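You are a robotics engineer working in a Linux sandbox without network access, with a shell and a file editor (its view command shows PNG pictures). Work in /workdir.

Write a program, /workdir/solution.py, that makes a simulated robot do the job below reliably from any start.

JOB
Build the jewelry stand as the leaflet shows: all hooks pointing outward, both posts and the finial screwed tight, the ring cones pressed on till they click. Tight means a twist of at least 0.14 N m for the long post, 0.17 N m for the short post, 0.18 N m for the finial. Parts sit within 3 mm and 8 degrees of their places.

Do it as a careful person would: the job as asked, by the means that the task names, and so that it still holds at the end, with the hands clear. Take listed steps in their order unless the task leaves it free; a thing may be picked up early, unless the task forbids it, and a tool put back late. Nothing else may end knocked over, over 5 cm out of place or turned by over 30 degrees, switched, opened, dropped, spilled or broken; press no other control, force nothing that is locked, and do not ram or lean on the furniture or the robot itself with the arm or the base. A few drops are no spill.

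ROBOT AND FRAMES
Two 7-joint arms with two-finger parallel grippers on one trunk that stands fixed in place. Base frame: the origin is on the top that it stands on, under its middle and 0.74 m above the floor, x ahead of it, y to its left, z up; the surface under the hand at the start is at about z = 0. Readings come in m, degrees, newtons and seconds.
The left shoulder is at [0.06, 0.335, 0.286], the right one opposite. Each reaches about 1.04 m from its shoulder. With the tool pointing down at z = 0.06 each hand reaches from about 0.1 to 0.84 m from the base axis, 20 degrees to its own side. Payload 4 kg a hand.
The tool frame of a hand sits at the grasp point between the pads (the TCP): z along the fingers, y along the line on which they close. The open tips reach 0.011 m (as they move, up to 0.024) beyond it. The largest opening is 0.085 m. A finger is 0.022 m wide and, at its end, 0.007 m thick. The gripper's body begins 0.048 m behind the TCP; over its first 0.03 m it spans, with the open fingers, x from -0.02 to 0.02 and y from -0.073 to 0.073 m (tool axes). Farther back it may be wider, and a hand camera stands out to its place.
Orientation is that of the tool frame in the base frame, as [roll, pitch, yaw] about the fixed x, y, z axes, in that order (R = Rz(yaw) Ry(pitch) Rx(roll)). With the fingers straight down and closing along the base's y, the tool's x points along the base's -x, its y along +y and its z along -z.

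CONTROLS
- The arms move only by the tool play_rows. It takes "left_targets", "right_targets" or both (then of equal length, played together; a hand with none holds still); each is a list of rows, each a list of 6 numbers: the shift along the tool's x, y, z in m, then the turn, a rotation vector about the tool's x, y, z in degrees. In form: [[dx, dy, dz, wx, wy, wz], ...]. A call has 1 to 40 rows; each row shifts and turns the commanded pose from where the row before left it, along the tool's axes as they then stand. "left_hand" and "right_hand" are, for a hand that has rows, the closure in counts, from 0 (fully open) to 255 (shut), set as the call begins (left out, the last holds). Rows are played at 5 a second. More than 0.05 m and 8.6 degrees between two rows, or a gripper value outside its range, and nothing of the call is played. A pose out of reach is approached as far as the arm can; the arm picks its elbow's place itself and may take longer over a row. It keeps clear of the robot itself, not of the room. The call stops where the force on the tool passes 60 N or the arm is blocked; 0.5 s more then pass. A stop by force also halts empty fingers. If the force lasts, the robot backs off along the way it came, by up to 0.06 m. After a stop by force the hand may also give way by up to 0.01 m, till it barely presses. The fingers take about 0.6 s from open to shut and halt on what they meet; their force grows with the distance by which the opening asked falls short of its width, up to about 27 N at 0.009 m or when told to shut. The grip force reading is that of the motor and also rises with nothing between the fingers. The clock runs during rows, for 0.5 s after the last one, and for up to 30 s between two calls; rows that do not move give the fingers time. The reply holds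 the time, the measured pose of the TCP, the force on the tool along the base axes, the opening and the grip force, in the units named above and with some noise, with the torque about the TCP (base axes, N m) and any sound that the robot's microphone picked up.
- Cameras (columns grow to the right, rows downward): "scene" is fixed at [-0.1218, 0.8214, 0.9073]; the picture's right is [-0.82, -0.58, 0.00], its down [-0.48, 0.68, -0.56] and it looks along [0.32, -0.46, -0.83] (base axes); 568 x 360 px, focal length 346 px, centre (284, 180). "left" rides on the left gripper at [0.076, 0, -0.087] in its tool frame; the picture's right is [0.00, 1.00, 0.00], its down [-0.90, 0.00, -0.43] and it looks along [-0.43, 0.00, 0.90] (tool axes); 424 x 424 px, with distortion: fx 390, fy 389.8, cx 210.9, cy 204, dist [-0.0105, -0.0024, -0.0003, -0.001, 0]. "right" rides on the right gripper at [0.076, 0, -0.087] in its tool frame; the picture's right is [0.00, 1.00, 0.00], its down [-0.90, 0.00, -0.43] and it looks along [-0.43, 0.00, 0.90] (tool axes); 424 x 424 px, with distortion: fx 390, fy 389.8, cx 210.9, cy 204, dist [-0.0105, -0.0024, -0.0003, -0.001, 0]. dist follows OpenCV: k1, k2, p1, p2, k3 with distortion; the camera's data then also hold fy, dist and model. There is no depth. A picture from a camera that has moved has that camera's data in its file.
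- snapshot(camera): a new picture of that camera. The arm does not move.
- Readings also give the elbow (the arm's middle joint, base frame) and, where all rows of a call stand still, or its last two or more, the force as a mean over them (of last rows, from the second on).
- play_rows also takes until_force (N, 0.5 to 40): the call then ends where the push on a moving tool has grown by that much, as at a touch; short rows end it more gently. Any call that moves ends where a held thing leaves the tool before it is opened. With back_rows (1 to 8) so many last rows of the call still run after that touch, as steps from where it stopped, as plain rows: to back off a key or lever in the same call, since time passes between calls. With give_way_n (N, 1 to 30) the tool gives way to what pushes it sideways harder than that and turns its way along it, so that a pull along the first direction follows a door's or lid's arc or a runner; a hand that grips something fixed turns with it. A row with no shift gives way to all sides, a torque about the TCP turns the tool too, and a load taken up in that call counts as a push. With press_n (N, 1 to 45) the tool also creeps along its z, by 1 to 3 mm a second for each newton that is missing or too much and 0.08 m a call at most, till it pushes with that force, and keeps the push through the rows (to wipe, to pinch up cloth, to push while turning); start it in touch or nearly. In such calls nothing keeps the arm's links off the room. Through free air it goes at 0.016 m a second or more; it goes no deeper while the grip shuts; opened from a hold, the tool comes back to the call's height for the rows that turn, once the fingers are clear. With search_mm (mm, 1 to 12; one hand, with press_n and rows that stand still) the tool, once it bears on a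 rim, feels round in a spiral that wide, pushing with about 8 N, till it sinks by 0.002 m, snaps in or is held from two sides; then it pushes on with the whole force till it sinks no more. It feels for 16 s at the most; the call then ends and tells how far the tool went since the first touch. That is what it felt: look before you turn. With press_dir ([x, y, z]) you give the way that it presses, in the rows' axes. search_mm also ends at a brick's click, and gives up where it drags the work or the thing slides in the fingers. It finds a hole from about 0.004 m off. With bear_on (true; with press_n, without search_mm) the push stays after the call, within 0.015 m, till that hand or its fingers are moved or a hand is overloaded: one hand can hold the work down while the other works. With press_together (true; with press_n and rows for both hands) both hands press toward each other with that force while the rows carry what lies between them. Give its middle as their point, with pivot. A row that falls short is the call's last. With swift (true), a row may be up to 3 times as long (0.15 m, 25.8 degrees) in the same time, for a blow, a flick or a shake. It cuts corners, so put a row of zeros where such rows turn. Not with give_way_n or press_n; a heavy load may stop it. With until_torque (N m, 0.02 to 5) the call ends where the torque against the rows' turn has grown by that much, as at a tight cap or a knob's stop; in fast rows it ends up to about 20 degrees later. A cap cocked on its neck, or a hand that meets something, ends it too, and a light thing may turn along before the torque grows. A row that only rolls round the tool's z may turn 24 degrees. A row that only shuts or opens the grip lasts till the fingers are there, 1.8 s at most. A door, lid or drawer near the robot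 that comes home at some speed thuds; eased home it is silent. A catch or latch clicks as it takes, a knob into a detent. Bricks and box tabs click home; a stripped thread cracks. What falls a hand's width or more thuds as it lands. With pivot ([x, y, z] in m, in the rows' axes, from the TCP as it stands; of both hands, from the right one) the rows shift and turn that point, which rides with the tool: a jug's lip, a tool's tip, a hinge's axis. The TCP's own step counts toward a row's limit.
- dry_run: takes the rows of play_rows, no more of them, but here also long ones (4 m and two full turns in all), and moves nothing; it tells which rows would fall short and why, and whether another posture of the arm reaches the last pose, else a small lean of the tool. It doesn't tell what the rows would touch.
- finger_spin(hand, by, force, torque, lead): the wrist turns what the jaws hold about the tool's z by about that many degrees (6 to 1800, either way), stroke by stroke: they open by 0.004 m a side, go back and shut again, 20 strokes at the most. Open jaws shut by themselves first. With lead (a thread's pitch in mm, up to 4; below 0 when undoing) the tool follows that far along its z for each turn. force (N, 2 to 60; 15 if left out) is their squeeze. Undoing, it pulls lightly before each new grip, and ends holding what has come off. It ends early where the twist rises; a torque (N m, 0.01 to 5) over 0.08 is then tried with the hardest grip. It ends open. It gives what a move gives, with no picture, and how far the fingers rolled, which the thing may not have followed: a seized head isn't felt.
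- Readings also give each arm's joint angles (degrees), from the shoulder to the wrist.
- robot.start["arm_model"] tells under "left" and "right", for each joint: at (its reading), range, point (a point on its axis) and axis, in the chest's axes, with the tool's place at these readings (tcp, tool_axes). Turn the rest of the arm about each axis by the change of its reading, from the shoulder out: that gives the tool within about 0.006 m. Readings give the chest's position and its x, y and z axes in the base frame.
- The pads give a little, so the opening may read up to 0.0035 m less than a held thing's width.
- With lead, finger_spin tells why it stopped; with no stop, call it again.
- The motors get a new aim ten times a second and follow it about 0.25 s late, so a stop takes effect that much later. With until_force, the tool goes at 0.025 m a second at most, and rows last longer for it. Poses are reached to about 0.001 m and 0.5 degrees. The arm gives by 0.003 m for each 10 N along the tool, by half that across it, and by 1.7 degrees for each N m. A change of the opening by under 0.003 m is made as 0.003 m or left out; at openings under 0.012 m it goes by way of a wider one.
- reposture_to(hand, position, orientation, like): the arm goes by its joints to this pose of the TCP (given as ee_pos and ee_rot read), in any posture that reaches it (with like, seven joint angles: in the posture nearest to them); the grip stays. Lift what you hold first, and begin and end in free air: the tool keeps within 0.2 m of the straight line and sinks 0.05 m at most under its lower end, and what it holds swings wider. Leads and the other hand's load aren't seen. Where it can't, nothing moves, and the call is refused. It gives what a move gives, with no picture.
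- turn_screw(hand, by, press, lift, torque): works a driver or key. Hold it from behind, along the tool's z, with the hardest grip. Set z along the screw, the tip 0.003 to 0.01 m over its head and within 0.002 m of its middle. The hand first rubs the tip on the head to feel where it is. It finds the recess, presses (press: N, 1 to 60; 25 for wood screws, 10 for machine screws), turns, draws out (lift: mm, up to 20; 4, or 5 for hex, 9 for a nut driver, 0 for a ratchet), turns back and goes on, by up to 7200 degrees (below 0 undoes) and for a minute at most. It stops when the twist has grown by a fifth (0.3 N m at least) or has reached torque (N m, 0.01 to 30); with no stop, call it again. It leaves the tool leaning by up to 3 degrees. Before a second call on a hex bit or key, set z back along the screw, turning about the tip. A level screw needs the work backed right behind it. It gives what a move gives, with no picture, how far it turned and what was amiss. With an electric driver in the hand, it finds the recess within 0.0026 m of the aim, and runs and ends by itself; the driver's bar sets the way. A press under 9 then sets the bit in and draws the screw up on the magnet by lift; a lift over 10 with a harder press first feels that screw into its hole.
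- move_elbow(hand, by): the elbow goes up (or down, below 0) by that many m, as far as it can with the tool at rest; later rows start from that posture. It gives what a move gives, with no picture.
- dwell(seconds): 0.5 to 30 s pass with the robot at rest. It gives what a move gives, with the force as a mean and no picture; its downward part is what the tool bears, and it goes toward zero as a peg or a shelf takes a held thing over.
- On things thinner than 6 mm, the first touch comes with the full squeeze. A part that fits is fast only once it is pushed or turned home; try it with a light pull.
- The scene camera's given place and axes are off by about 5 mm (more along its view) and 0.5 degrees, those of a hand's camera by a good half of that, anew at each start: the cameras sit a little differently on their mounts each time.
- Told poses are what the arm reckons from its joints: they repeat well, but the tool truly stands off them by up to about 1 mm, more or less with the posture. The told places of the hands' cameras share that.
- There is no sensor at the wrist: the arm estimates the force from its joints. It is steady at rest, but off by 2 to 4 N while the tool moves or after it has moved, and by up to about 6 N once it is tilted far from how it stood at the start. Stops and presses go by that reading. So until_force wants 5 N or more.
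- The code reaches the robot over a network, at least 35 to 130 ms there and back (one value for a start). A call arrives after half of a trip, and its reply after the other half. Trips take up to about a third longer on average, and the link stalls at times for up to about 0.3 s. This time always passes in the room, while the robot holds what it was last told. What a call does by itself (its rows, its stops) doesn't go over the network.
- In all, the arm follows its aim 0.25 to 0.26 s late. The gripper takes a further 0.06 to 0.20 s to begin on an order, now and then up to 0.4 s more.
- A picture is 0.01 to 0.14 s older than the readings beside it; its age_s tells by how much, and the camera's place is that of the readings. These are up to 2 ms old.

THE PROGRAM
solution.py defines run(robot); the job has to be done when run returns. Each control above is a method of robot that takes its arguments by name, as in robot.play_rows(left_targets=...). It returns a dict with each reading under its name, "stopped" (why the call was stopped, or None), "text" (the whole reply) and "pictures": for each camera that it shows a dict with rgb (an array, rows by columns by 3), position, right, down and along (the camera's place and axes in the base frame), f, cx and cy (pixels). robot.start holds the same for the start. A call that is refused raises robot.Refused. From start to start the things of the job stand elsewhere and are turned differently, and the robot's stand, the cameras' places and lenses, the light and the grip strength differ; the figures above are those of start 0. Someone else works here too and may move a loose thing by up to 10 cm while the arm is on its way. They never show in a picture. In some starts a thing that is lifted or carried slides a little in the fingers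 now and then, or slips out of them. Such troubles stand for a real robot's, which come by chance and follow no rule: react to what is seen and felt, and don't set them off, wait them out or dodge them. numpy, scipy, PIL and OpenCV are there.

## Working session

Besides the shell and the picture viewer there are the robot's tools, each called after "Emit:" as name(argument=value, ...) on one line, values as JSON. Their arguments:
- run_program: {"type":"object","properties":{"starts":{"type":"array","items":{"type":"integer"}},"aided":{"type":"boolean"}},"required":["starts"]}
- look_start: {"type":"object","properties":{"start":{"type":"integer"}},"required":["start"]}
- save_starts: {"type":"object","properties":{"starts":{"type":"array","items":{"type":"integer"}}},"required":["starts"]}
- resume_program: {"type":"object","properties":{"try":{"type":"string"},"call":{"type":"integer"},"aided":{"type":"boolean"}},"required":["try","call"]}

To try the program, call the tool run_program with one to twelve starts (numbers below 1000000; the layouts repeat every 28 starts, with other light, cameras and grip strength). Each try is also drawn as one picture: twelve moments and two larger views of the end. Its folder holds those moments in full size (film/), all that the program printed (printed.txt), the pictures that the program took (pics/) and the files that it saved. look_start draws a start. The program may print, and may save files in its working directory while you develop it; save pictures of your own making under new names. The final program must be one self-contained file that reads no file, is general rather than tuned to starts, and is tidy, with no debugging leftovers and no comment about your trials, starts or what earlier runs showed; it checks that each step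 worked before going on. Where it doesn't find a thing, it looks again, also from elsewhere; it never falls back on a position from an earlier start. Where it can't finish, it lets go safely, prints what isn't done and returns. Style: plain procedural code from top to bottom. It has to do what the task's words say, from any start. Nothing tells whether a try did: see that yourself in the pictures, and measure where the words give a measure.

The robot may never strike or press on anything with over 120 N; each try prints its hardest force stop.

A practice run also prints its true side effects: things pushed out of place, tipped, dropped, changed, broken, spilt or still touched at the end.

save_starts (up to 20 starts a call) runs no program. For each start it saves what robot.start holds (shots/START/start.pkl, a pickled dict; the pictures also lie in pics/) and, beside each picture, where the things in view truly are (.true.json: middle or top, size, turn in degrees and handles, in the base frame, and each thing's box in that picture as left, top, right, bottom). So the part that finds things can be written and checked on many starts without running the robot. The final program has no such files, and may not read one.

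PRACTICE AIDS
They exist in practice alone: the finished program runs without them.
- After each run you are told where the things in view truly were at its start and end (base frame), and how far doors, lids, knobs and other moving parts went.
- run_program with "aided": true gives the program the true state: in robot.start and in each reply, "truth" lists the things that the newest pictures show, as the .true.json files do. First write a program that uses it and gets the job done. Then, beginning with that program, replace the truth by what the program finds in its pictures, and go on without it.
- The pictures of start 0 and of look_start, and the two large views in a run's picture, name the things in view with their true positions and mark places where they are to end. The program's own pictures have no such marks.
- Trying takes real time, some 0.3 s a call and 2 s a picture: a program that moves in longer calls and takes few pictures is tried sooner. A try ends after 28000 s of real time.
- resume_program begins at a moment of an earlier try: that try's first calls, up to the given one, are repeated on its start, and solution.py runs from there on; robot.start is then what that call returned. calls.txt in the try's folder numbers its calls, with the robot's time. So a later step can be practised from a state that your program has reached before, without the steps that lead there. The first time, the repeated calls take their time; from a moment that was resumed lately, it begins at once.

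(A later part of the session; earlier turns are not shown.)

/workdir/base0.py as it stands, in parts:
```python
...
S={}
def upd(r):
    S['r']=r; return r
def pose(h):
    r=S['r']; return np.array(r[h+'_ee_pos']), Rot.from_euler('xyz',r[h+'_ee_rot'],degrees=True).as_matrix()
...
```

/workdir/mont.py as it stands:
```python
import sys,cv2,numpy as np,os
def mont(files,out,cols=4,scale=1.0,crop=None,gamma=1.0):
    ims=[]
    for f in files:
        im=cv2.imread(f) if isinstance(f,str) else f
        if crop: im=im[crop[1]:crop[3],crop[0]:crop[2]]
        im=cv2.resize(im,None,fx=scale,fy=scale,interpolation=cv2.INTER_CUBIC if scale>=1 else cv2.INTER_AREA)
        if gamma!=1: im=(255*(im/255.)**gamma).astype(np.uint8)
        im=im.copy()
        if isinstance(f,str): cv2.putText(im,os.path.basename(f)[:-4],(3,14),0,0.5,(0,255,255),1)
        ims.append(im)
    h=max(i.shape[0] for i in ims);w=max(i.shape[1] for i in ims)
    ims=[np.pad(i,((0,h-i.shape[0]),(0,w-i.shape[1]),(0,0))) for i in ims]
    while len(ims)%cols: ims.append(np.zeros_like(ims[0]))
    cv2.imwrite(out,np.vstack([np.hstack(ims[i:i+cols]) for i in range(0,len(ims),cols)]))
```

View /workdir/tmp/a.png

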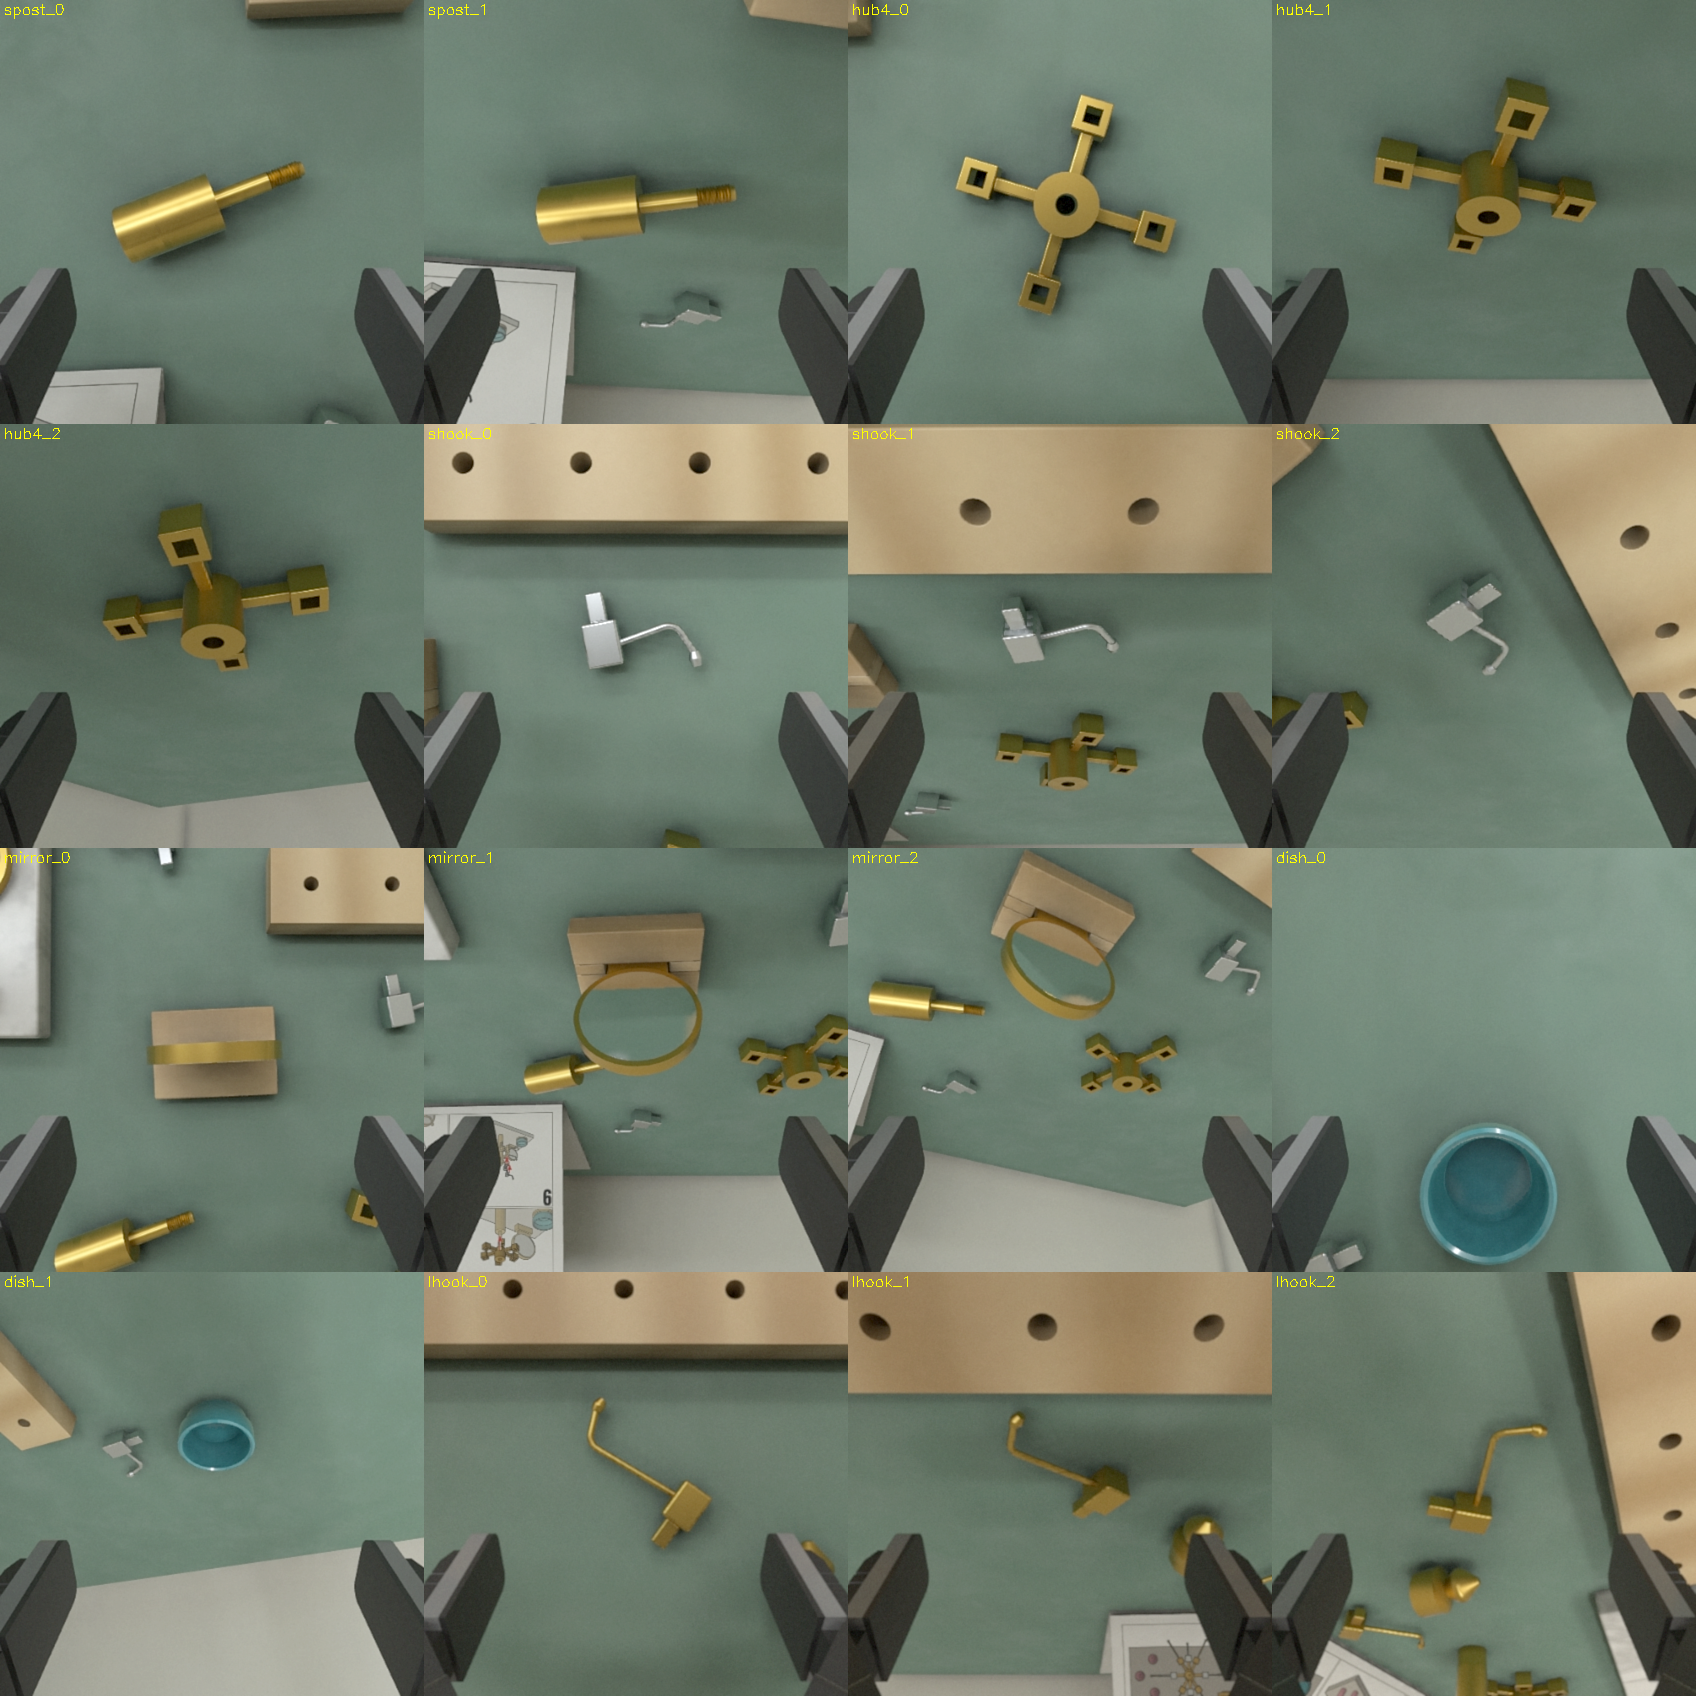

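View /workdir/tmp/b.png

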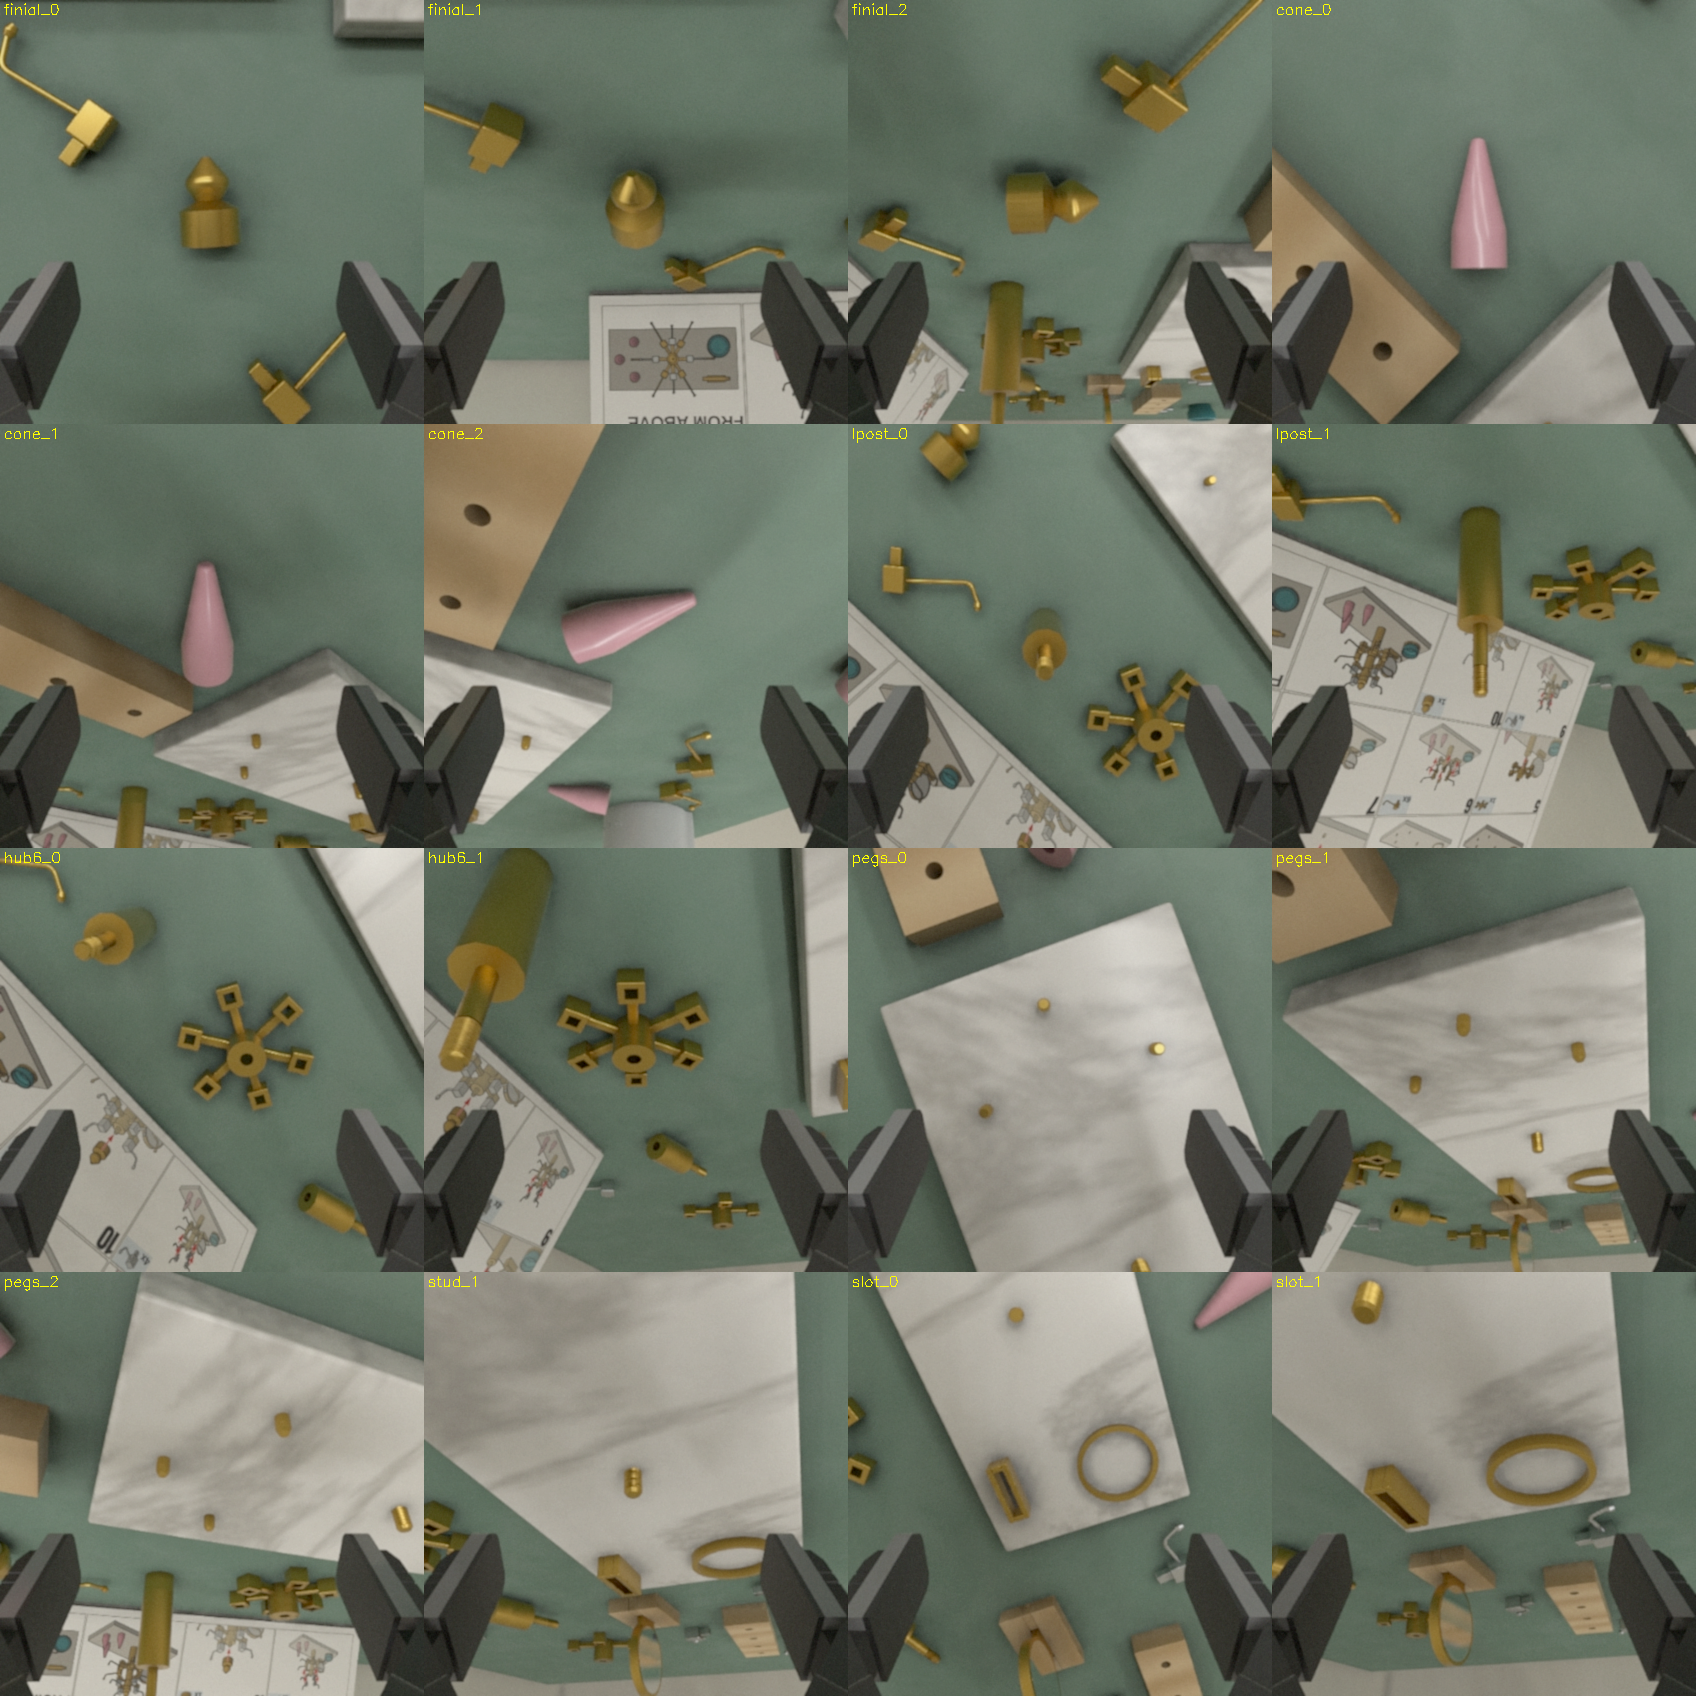

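```bash
cd /workdir; cat > truth.py <<'EOF'
import json,pickle,numpy as np
def truth(s):
    T={}
    for c in ['scene','left','right']:
        for t in json.load(open(f'/workdir/shots/{s}/pics/000_{c}.true.json'))['things']:
            T[(t['name'],tuple(t['centre']))]=t
    return list(T.values())
EOF
python3 -c "
from truth import *
from collections import Counter,defaultdict
C=defaultdict(Counter)
import cv2
ims=[]
for s in range(28):
    im=np.full((230,430,3),255,np.uint8)
    P=lambda x,y:(int(215-y*220),int(190-x*220))
    for y in (0.335,-0.335): cv2.circle(im,P(0.06,y),10,(0,0,0),1);cv2.circle(im,P(0.06,y),52,(200,200,200),1)
    for t in truth(s):
        C[t['name']][(tuple(t['size']),t['tilt'],t['centre'][2])]+=1
        col={'long hook':(0,160,220),'short hook':(120,120,120),'ring cone':(200,100,255),'marble slab':(0,0,0),'earring dish':(200,150,0)}.get(t['name'],(0,120,0))
        a=np.radians(t['yaw']);u=np.array([np.cos(a),np.sin(a)]);v=np.array([-u[1],u[0]]);c=np.array(t['centre'][:2]);sx,sy,sz=t['size']
        if t['tilt']>45: sx,sy=(sz,sx)
        cv2.polylines(im,[np.array([P(*(c+i*u*sx/2+j*v*sy/2)) for i,j in [(1,1),(1,-1),(-1,-1),(-1,1)]])],True,col,1)
    cv2.putText(im,str(s),(3,14),0,0.5,(0,0,255),1);im[-1]=0;im[:,-1]=0
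    ims.append(im)
for k,v in C.items(): print(k,dict(v))
from mont import *
mont(ims,'tmp/a.png')
"
```

```text
marble slab {((0.3, 0.14, 0.032), 0, 0.016): 28}
earring dish {((0.054, 0.054, 0.026), 0, 0.013): 27}
two-sided mirror {((0.064, 0.008, 0.082), 0, 0.041): 27}
six-way hub {((0.095, 0.09, 0.026), 0, 0.013): 28}
long hook {((0.066, 0.014, 0.037), 90, 0.007): 141, ((0.066, 0.014, 0.037), 6, 0.02): 1, ((0.066, 0.014, 0.037), 20, 0.009): 6, ((0.066, 0.014, 0.037), 90, 0.005): 2, ((0.066, 0.014, 0.037), 90, 0.014): 1}
four-way hub {((0.095, 0.095, 0.026), 0, 0.013): 27}
short hook {((0.046, 0.014, 0.037), 90, 0.007): 83, ((0.046, 0.014, 0.037), 32, 0.008): 2}
ring cone {((0.024, 0.024, 0.058), 101, 0.008): 42, ((0.024, 0.024, 0.058), 100, 0.008): 22}
long post {((0.025, 0.025, 0.108), 0, 0.054): 8}
short post {((0.025, 0.025, 0.078), 90, 0.013): 3}
```

View /workdir/tmp/a.png

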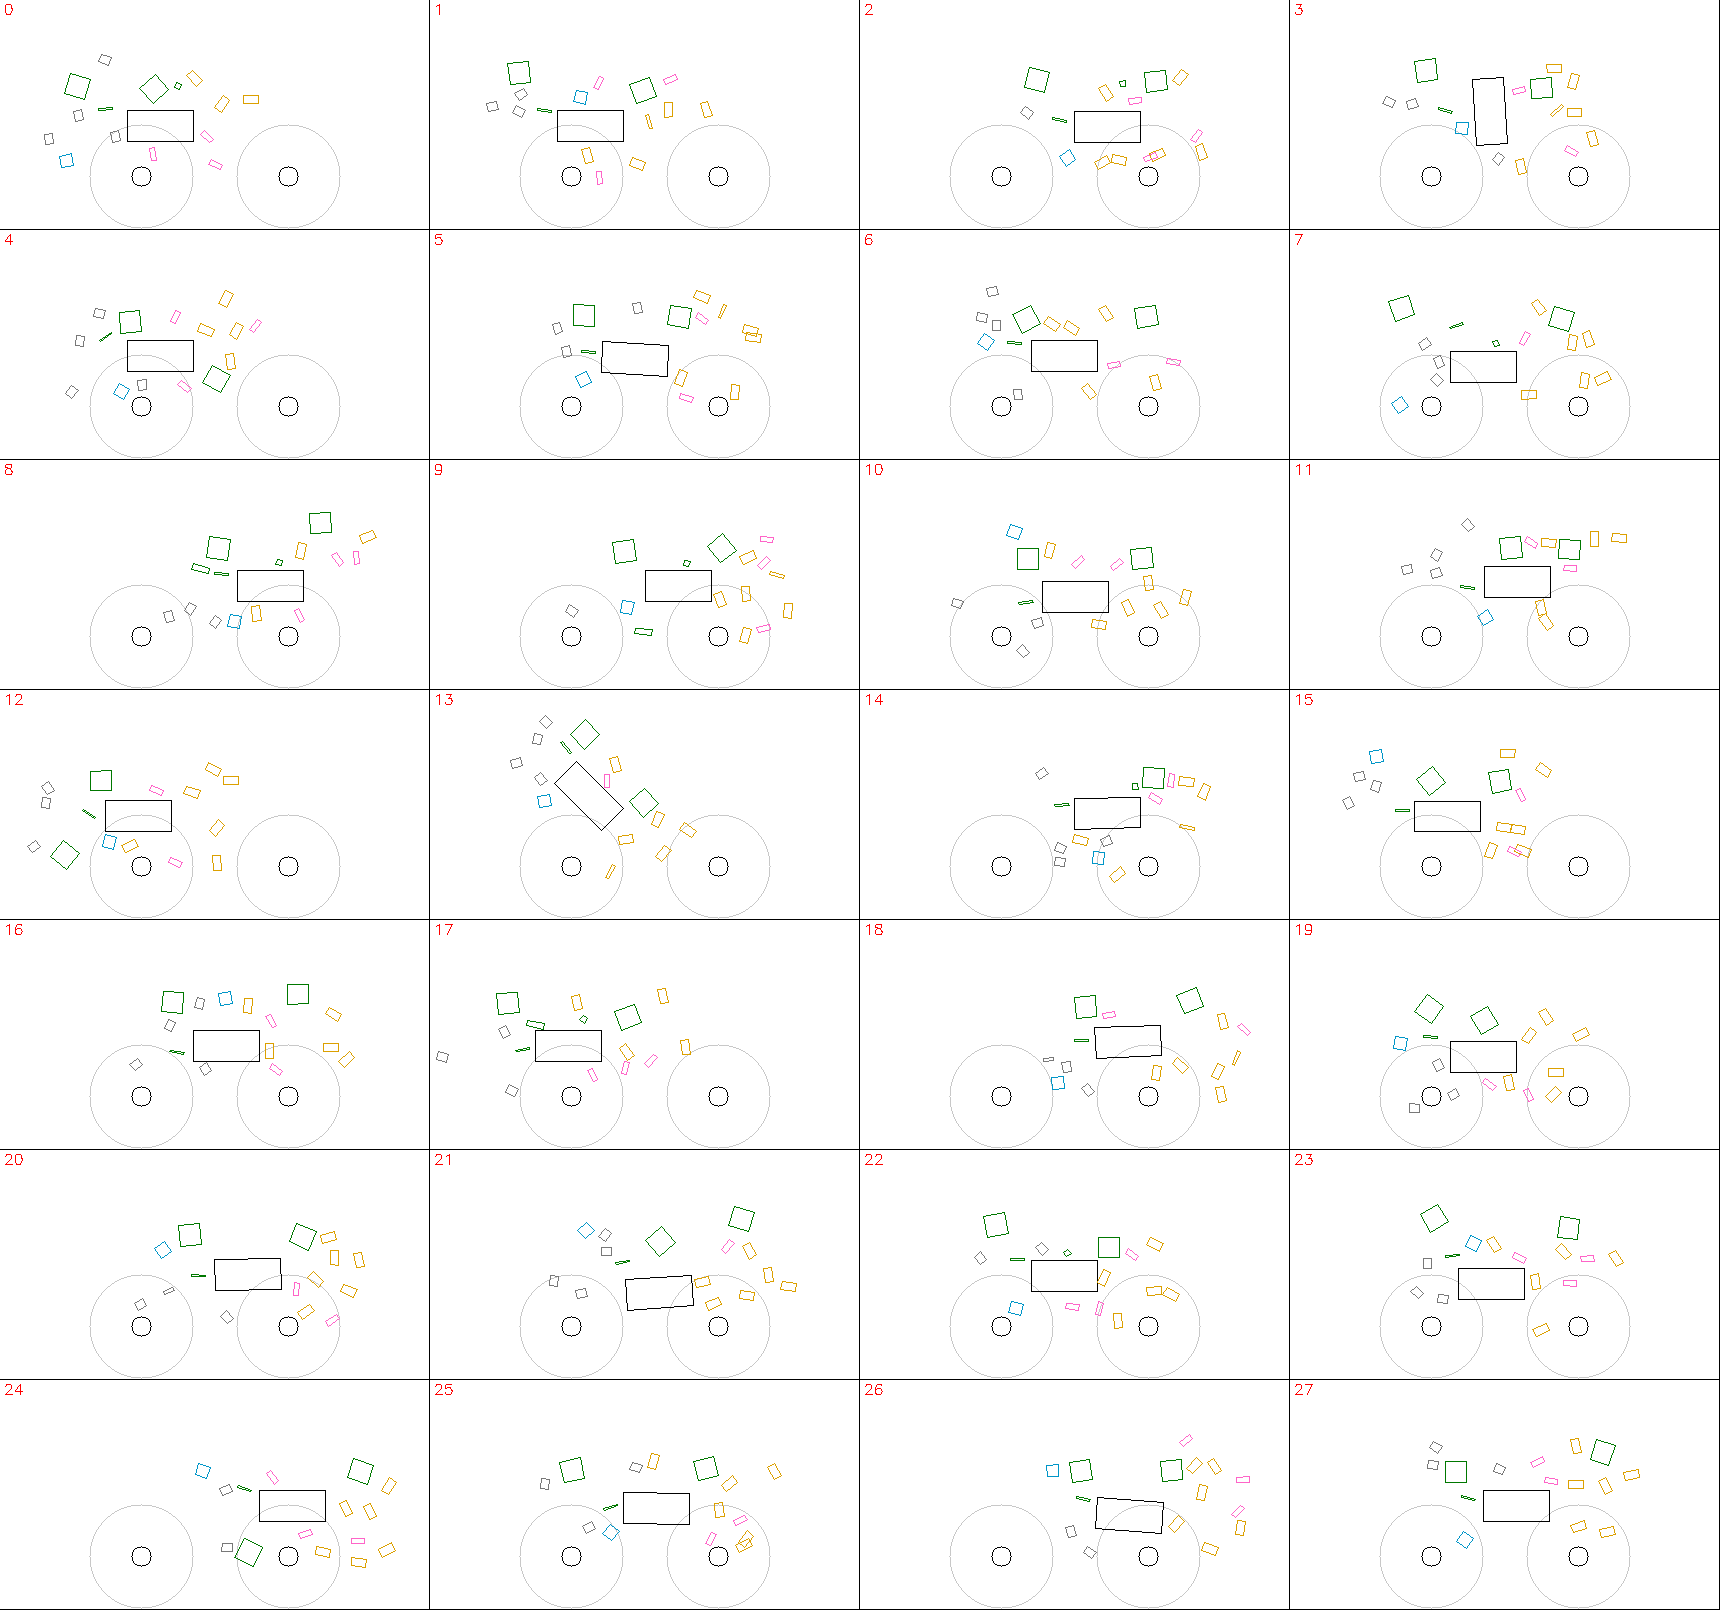

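```bash
cd /workdir; cat base0.py > solution.py; cat >> solution.py <<'EOF'
def run(robot):
    S['robot']=robot; upd(robot.start)
    t0=time.time()
    def P(tag,r,h='left'):
        print(tag,'t',r['time'],'real %.1f'%(time.time()-t0),r[h+'_ee_pos'],r[h+'_ee_rot'],r[h+'_ft_force'],r[h+'_gripper_width'],r[h+'_finger_force'],r[h+'_joint angles'],r['stopped'])
    Z=[[0.]*6]
    for i in range(3): P('zero',upd(robot.play_rows(left_targets=Z)))
    for i in range(4): P('0.3mm',upd(robot.play_rows(left_targets=[[0.0003,0,0,0,0,0]])))
    P('big',upd(robot.play_rows(left_targets=[[0,0.045,0,0,0,0]]*2)))
    for i in range(3): P('zero',upd(robot.play_rows(left_targets=Z)))
    P('dwell',upd(robot.dwell(seconds=1)))
    P('big',upd(robot.play_rows(left_targets=[[0,-0.045,0,0,0,0]]*2+Z*3)))
    P('dwell',upd(robot.dwell(seconds=20)))
    for g in [40,80,120,160,200,230,255,220,0]:
        P('g%d'%g,upd(robot.play_rows(left_targets=Z,left_hand=g)))
    r=robot.dry_run(left_targets=[[0,0,0,0,0,-90]]);print(r)
    r=robot.dry_run(left_targets=[[0,0,0,0,0,90]]);print(r['text'])
    r=robot.dry_run(left_targets=[[0.25,-0.1,0.28,0,0,0]]);print(r['text'])
    p,R=pose('left')
    r=upd(robot.reposture_to(hand='left',position=list(p),orientation=[180,0,30]));P('rep',r);print(r['text'])
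    r=upd(robot.reposture_to(hand='left',position=list(p),orientation=[180,0,-150]));P('rep',r)
    for i in range(3): P('snap',robot.snapshot(camera='left'))
    P('snap',robot.snapshot(camera='scene'))
EOF
```

```text
(no output)
```

Emit:
run_program(starts=[0,4])

```text
start 0: the program crashed; ended at 60 s after 29 calls; force stops 0; side effects: none; picture: runs/006_start0/film.png
truly, at the start (base frame, m): marble slab middle [0.29, 0.25, 0.016], turned -90.0 degrees; earring dish middle [0.132, 0.675, 0.013], turned -169.0 degrees; two-sided mirror middle [0.369, 0.499, 0.041], turned -87.0 degrees; six-way hub middle [0.46, 0.276, 0.013], turned -48.0 degrees; long hook middle [0.39, -0.033, 0.007], turned -126.0 degrees; long hook middle [0.508, 0.093, 0.007], turned 133.0 degrees; long hook middle [0.411, -0.163, 0.007], turned 1.0 degrees; four-way hub middle [0.47, 0.625, 0.013], turned 163.0 degrees; short hook middle [0.338, 0.62, 0.007], turned 101.0 degrees; short hook middle [0.231, 0.755, 0.007], turned 95.0 degrees; short hook middle [0.244, 0.452, 0.007], turned -80.0 degrees; short hook middle [0.591, 0.5, 0.007], turned -21.0 degrees; ring cone middle [0.243, 0.037, 0.008], turned -134.0 degrees; ring cone middle [0.163, 0.281, 0.008], turned 9.0 degrees; ring cone middle [0.115, -0.003, 0.008], turned -116.0 degrees; long post middle [0.472, 0.167, 0.054], turned -111.0 degrees
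truly, at the end (base frame, m): marble slab middle [0.29, 0.25, 0.016], turned -90.0 degrees; earring dish middle [0.132, 0.675, 0.013], turned -169.0 degrees; two-sided mirror middle [0.369, 0.499, 0.041], turned -87.0 degrees; six-way hub middle [0.46, 0.276, 0.013], turned -48.0 degrees; long hook middle [0.39, -0.033, 0.007], turned -126.0 degrees; long hook middle [0.508, 0.093, 0.007], turned 133.0 degrees; long hook middle [0.411, -0.163, 0.007], turned 1.0 degrees; long hook middle [0.222, -0.179, 0.007], turned -167.0 degrees; four-way hub middle [0.47, 0.625, 0.013], turned 163.0 degrees; short hook middle [0.338, 0.62, 0.007], turned 101.0 degrees; short hook middle [0.231, 0.755, 0.007], turned 95.0 degrees; short hook middle [0.244, 0.452, 0.007], turned -80.0 degrees; short hook middle [0.591, 0.5, 0.007], turned -21.0 degrees; ring cone middle [0.243, 0.037, 0.008], turned -134.0 degrees; ring cone middle [0.163, 0.281, 0.008], turned 9.0 degrees; ring cone middle [0.115, -0.003, 0.008], turned -116.0 degrees
3.5, 10.2, 32.9, 97.0, -5.8, 74.4, -149.5] None
g255 t 41.5 real 24.0 [0.4027, 0.4793, 0.3048] [180.0, 0.1, 180.0] [1.0, 0.9, 0.6] 0.0 21.7 [3.5, 10.2, 32.9, 97.0, -5.8, 74.4, -149.5] None
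g220 t 42.6 real 24.7 [0.4027, 0.4793, 0.3048] [180.0, 0.1, 180.0] [1.0, 0.9, 0.6] 0.0119 0.0 [3.5, 10.2, 32.9, 97.0, -5.8, 74.4, -149.5] None
g0 t 44.0 real 25.5 [0.4027, 0.4793, 0.3047] [180.0, 0.1, 180.0] [0.9, 0.8, 0.5] 0.0853 0.0 [3.5, 10.2, 32.9, 97.0, -5.8, 74.4, -149.5] None
{'stopped': None, 'text': 'every row is in reach', 'every row is in reach': '', 'pictures': {}}
every row is in reach
left hand would fall short: row 1 (row 1: joint 4 at its end (1 is at the shoulder); short by 0.132 m and 0.0 degrees; no clear posture reaches the last pose from here; it does with the tool turned by [-21.0, 21.0, 0.0] degrees about the base axes)
rep t 52.2 real 31.0 [0.4026, 0.4795, 0.3045] [180.0, -0.1, 29.9] [0.8, 0.1, -0.6] 0.0853 0.1 [-36.9, 10.5, -15.8, 95.8, 3.0, 74.0, -9.4] None
time: 52.2
left_ee_pos: [0.4026, 0.4795, 0.3045]
left_ee_rot: [180.0, -0.1, 29.9]
left_ft_force: [0.8, 0.1, -0.6]
left_ft_torque: [0.06, 0.03, -0.05]
left_gripper_width: 0.0853
left_finger_force: 0.1
left_joint angles: [-36.9, 10.5, -15.8, 95.8, 3.0, 74.0, -9.4]
left_elbow: [0.117, 0.38, 0.7]
right_ee_pos: [0.3712, 0.059, 0.3122]
right_ee_rot: [180.0, 0.0, -179.9]
right_ft_force: [0.2, -0.3, 0.2]
right_ft_torque: [0.03, 0.02, -0.05]
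right_gripper_width: 0.0853
right_finger_force: 0.0
right_joint angles: [51.0, 26.4, -0.2, 71.2, 0.1, 82.5, 128.8]
right_elbow: [0.1821, -0.1881, 0.6631]
chest position: [-0.0, 0.0, 0.2859]
chest axes: [[1.0, 0.0, 0.0], [0.0, 1.0, 0.0], [0.0, 0.0, 1.0]]
rep t 59.9 real 35.9 [0.4021, 0.4794, 0.3043] [-180.0, 0.2, -150.2] [1.1, -0.1, -1.0] 0.0853 0.1 [98.6, -42.1, 79.0, 98.0, 41.3, 91.2, 128.0] None
Traceback (most recent call last):
  File "solution.py", line 61, in run
    for i in range(3): P('snap',robot.snapshot(camera='left'))
                       ~^^^^^^^^^^^^^^^^^^^^^^^^^^^^^^^^^^^^^^
  File "solution.py", line 44, in P
    print(tag,'t',r['time'],'real %.1f'%(time.time()-t0),r[h+'_ee_pos'],r[h+'_ee_rot'],r[h+'_ft_force'],r[h+'_gripper_width'],r[h+'_finger_force'],r[h+'_joint angles'],r['stopped'])
                  ~^^^^^^^^
KeyError: 'time'

start 4: the program crashed; ended at 60 s after 29 calls; force stops 0; side effects: none; picture: runs/006_start4/film.png
truly, at the start (base frame, m): marble slab middle [0.29, 0.25, 0.016], turned -90.0 degrees; earring dish middle [0.129, 0.426, 0.013], turned -31.0 degrees; two-sided mirror middle [0.378, 0.497, 0.041], turned -56.0 degrees; six-way hub middle [0.187, -0.007, 0.013], turned -119.0 degrees; long hook middle [0.408, 0.041, 0.007], turned -22.0 degrees; long hook middle [0.405, -0.098, 0.007], turned -122.0 degrees; long hook middle [0.55, -0.05, 0.007], turned 61.0 degrees; long hook middle [0.266, -0.07, 0.005], turned 98.0 degrees; four-way hub middle [0.446, 0.385, 0.013], turned 94.0 degrees; short hook middle [0.359, 0.613, 0.007], turned -98.0 degrees; short hook middle [0.484, 0.525, 0.007], turned -15.0 degrees; short hook middle [0.129, 0.651, 0.007], turned 52.0 degrees; short hook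 middle [0.16, 0.33, 0.007], turned -85.0 degrees; ring cone middle [0.468, 0.179, 0.008], turned 158.0 degrees; ring cone middle [0.428, -0.184, 0.008], turned -40.0 degrees; ring cone middle [0.154, 0.139, 0.008], turned -129.0 degrees
truly, at the end (base frame, m): marble slab middle [0.29, 0.25, 0.016], turned -90.0 degrees; earring dish middle [0.129, 0.426, 0.013], turned -31.0 degrees; two-sided mirror middle [0.378, 0.497, 0.041], turned -56.0 degrees; long hook middle [0.408, 0.041, 0.007], turned -22.0 degrees; long hook middle [0.405, -0.098, 0.007], turned -122.0 degrees; long hook middle [0.55, -0.05, 0.007], turned 61.0 degrees; long hook middle [0.266, -0.07, 0.005], turned 98.0 degrees; four-way hub middle [0.446, 0.385, 0.013], turned 94.0 degrees; short hook middle [0.359, 0.613, 0.007], turned -98.0 degrees; short hook middle [0.484, 0.525, 0.007], turned -15.0 degrees; short hook middle [0.129, 0.651, 0.007], turned 52.0 degrees; short hook middle [0.16, 0.33, 0.007], turned -85.0 degrees; ring cone middle [0.468, 0.179, 0.008], turned 158.0 degrees; ring cone middle [0.428, -0.184, 0.008], turned -40.0 degrees; long post middle [0.4, 0.17, 0.054], turned -110.0 degrees; short post middle [0.138, 0.545, 0.013], turned -77.0 degrees
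.1, 76.2, -136.1] None
g255 t 40.9 real 22.2 [0.4262, 0.598, 0.2919] [180.0, 0.0, 180.0] [-0.7, 0.2, -2.2] 0.0 22.1 [-21.2, 21.2, 22.1, 84.1, -8.1, 76.2, -136.1] None
g220 t 41.9 real 22.8 [0.4262, 0.5979, 0.2919] [180.0, 0.0, 180.0] [-0.8, 0.2, -2.1] 0.012 0.1 [-21.2, 21.2, 22.1, 84.1, -8.1, 76.2, -136.1] None
g0 t 43.3 real 23.7 [0.4262, 0.5979, 0.2918] [180.0, 0.0, 179.9] [-0.8, 0.2, -2.2] 0.0853 0.2 [-21.2, 21.2, 22.1, 84.1, -8.1, 76.2, -136.1] None
{'stopped': None, 'text': 'every row is in reach', 'every row is in reach': '', 'pictures': {}}
every row is in reach
left hand would fall short: row 1 (row 1: joint 4 at its end (1 is at the shoulder); short by 0.049 m and 0.0 degrees; no clear posture reaches the last pose from here; it does with the tool turned by [-15.0, 0.0, 0.0] degrees about the base axes)
rep t 50.6 real 28.6 [0.4258, 0.598, 0.292] [179.9, 0.1, 30.1] [-0.3, -1.3, 0.0] 0.0853 0.0 [-71.1, 31.4, -58.0, 82.2, 26.5, 81.0, -17.3] None
time: 50.6
left_ee_pos: [0.4258, 0.598, 0.292]
left_ee_rot: [179.9, 0.1, 30.1]
left_ft_force: [-0.3, -1.3, 0.0]
left_ft_torque: [-0.05, -0.02, -0.14]
left_gripper_width: 0.0853
left_finger_force: 0.0
left_joint angles: [-71.1, 31.4, -58.0, 82.2, 26.5, 81.0, -17.3]
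left_elbow: [0.1209, 0.536, 0.6479]
right_ee_pos: [0.3742, 0.0399, 0.3381]
right_ee_rot: [180.0, -0.1, 179.9]
right_ft_force: [-0.2, 0.2, -0.1]
right_ft_torque: [-0.06, -0.01, -0.01]
right_gripper_width: 0.0853
right_finger_force: 0.0
right_joint angles: [49.1, 24.2, -0.5, 69.8, 0.1, 86.0, 130.3]
right_elbow: [0.1771, -0.2031, 0.6702]
chest position: [0.0001, 0.0001, 0.2858]
chest axes: [[1.0, 0.0, 0.0], [0.0, 1.0, 0.0], [0.0, 0.0, 1.0]]
rep t 59.6 real 34.2 [0.4261, 0.5979, 0.292] [-180.0, 0.0, -150.0] [-2.3, -0.1, 0.4] 0.0853 0.1 [-77.5, 45.9, -85.7, 81.9, 45.8, 92.6, 146.3] None
Traceback (most recent call last):
  File "solution.py", line 61, in run
    for i in range(3): P('snap',robot.snapshot(camera='left'))
                       ~^^^^^^^^^^^^^^^^^^^^^^^^^^^^^^^^^^^^^^
  File "solution.py", line 44, in P
    print(tag,'t',r['time'],'real %.1f'%(time.time()-t0),r[h+'_ee_pos'],r[h+'_ee_rot'],r[h+'_ft_force'],r[h+'_gripper_width'],r[h+'_finger_force'],r[h+'_joint angles'],r['stopped'])
                  ~^^^^^^^^
KeyError: 'time'
```

```bash
cd /workdir; ls -la --time-style=full-iso runs/
```

```text
total 28
drwxr-xr-x 7 agent agent 4096 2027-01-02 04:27:33.495337179 +0000 .
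drwxr-xr-x 7 agent agent 4096 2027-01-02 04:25:29.341255039 +0000 ..
drwxr-xr-x 3 agent agent 4096 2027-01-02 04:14:05.499298551 +0000 002_start1
drwxr-xr-x 4 agent agent 4096 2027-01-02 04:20:19.747316443 +0000 004_start0
drwxr-xr-x 4 agent agent 4096 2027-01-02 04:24:56.915329693 +0000 005_start0
drwxr-xr-x 4 agent agent 4096 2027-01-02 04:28:15.359339180 +0000 006_start0
drwxr-xr-x 4 agent agent 4096 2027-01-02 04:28:13.831339107 +0000 006_start4
```

```bash
cd /workdir; head -24 runs/006_start0/printed.txt | cut -c1-200; python3 -c "
import pickle
r=pickle.load(open('runs/005_start0/shook_0.pkl','rb'))
print({k:v for k,v in r.items() if k not in('pictures','truth')}); print({k:v for k,v in r['pictures']['left'].items() if k!='rgb'}, type(r['pictures']['left']['rgb']))
print([ (t['name'],'box' in t) for t in r['truth']] if isinstance(r['truth'],list) else r['truth'].keys())
"
```

```text
zero t 1.3 real 0.6 [0.4045, 0.4795, 0.3051] [180.0, 0.1, 180.0] [-0.1, 0.0, 0.0] 0.0853 0.2 [3.0, 10.4, 32.2, 96.7, -5.8, 74.5, -149.7] None
zero t 2.1 real 1.0 [0.4045, 0.4795, 0.3051] [180.0, 0.1, 180.0] [0.1, 0.1, 0.0] 0.0853 0.1 [3.0, 10.4, 32.2, 96.7, -5.8, 74.5, -149.7] None
zero t 2.9 real 1.4 [0.4045, 0.4795, 0.3051] [180.0, 0.1, 180.0] [0.0, 0.0, 0.1] 0.0853 0.1 [3.0, 10.4, 32.2, 96.7, -5.8, 74.5, -149.7] None
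0.3mm t 3.8 real 1.9 [0.4045, 0.4795, 0.3051] [180.0, 0.1, 180.0] [0.0, 0.0, 0.1] 0.0853 0.2 [3.0, 10.4, 32.2, 96.7, -5.8, 74.5, -149.7] None
0.3mm t 4.6 real 2.3 [0.4045, 0.4795, 0.3051] [180.0, 0.1, 180.0] [0.0, 0.1, 0.0] 0.0853 0.0 [3.0, 10.4, 32.2, 96.7, -5.8, 74.5, -149.7] None
0.3mm t 5.4 real 2.8 [0.4036, 0.4786, 0.3051] [180.0, 0.1, 180.0] [1.0, 0.0, 0.2] 0.0853 0.0 [3.1, 10.2, 32.2, 96.9, -5.7, 74.4, -149.8] None
0.3mm t 6.2 real 3.5 [0.403, 0.4797, 0.3051] [180.0, 0.1, 180.0] [0.0, -0.3, 0.5] 0.0853 0.1 [2.9, 10.2, 32.2, 96.9, -5.7, 74.4, -149.6] None
big t 7.4 real 4.2 [0.4031, 0.5692, 0.3053] [-179.9, 0.0, 180.0] [-0.2, -0.4, 0.1] 0.0853 0.0 [-8.8, 17.0, 35.7, 89.3, -10.2, 77.0, -134.4] None
zero t 8.2 real 4.7 [0.403, 0.5693, 0.3051] [180.0, 0.1, 180.0] [-0.3, -0.3, 0.4] 0.0853 0.1 [-8.7, 17.0, 35.7, 89.4, -10.1, 76.8, -134.4] None
zero t 9.0 real 5.3 [0.4031, 0.5693, 0.3052] [180.0, 0.1, 180.0] [-0.3, -0.3, 0.4] 0.0853 0.0 [-8.7, 16.9, 35.7, 89.4, -10.1, 76.8, -134.4] None
zero t 9.9 real 5.8 [0.4031, 0.5693, 0.3051] [180.0, 0.1, 180.0] [-0.3, -0.3, 0.5] 0.0853 0.0 [-8.7, 16.9, 35.7, 89.4, -10.1, 76.8, -134.4] None
dwell t 11.5 real 6.7 [0.4031, 0.5693, 0.3051] [180.0, 0.1, 180.0] [-0.3, -0.3, 0.3] 0.0853 0.0 [-8.7, 16.9, 35.7, 89.4, -10.1, 76.8, -134.4] None
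big t 13.1 real 7.9 [0.4029, 0.4794, 0.305] [180.0, 0.1, 180.0] [0.8, 0.9, 0.4] 0.0853 0.1 [3.5, 10.2, 32.9, 97.0, -5.8, 74.4, -149.6] None
dwell t 33.7 real 19.1 [0.4029, 0.4793, 0.305] [180.0, 0.1, 180.0] [0.9, 0.9, 0.6] 0.0853 0.1 [3.5, 10.2, 32.9, 97.0, -5.8, 74.4, -149.5] None
g40 t 34.8 real 19.7 [0.4029, 0.4793, 0.305] [180.0, 0.1, 180.0] [0.9, 0.9, 0.5] 0.0724 0.1 [3.5, 10.2, 32.9, 97.0, -5.8, 74.4, -149.5] None
g80 t 35.8 real 20.3 [0.4028, 0.4793, 0.305] [180.0, 0.1, 180.0] [0.9, 0.9, 0.5] 0.0583 0.0 [3.5, 10.2, 32.9, 97.0, -5.8, 74.4, -149.5] None
g120 t 37.0 real 20.9 [0.4028, 0.4793, 0.3049] [180.0, 0.1, 180.0] [0.9, 0.8, 0.5] 0.0454 0.0 [3.5, 10.2, 32.9, 97.0, -5.8, 74.4, -149.5] None
g160 t 38.0 real 21.6 [0.4028, 0.4793, 0.3049] [180.0, 0.1, 180.0] [1.0, 0.8, 0.5] 0.0313 0.0 [3.5, 10.2, 32.9, 97.0, -5.8, 74.4, -149.5] None
g200 t 39.1 real 22.3 [0.4028, 0.4793, 0.3049] [180.0, 0.1, 180.0] [1.0, 0.9, 0.5] 0.0184 0.1 [3.5, 10.2, 32.9, 97.0, -5.8, 74.4, -149.5] None
g230 t 40.5 real 23.3 [0.4028, 0.4793, 0.3048] [180.0, 0.1, 180.0] [0.9, 0.9, 0.6] 0.0083 0.1 [3.5, 10.2, 32.9, 97.0, -5.8, 74.4, -149.5] None
g255 t 41.5 real 24.0 [0.4027, 0.4793, 0.3048] [180.0, 0.1, 180.0] [1.0, 0.9, 0.6] 0.0 21.7 [3.5, 10.2, 32.9, 97.0, -5.8, 74.4, -149.5] None
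g220 t 42.6 real 24.7 [0.4027, 0.4793, 0.3048] [180.0, 0.1, 180.0] [1.0, 0.9, 0.6] 0.0119 0.0 [3.5, 10.2, 32.9, 97.0, -5.8, 74.4, -149.5] None
g0 t 44.0 real 25.5 [0.4027, 0.4793, 0.3047] [180.0, 0.1, 180.0] [0.9, 0.8, 0.5] 0.0853 0.0 [3.5, 10.2, 32.9, 97.0, -5.8, 74.4, -149.5] None
{'stopped': None, 'text': 'every row is in reach', 'every row is in reach': '', 'pictures': {}}
{'stopped': None, 'text': 'taken', 'taken': ''}
{'position': array([0.3385, 0.6194, 0.1712]), 'right': array([-0.0033,  1.    , -0.0028]), 'down': array([ 1.    ,  0.0033, -0.0014]), 'along': array([-0.0014, -0.0028, -1.    ]), 'f': 390.0, 'cx': 210.9, 'cy': 204.0, 'fy': 389.8, 'dist': array([-0.0105, -0.0024, -0.0003, -0.001 ,  0.    ]), 'model': 'radial', 'age_s': 0.026} <class 'numpy.ndarray'>
[('marble slab', False), ('earring dish', False), ('two-sided mirror', False), ('six-way hub', False), ('long hook', False), ('long hook', False), ('long hook', False), ('four-way hub', False), ('short hook', False), ('short hook', False), ('short hook', False), ('short hook', False), ('ring cone', False), ('ring cone', False), ('ring cone', False), ('long post', False)]
```

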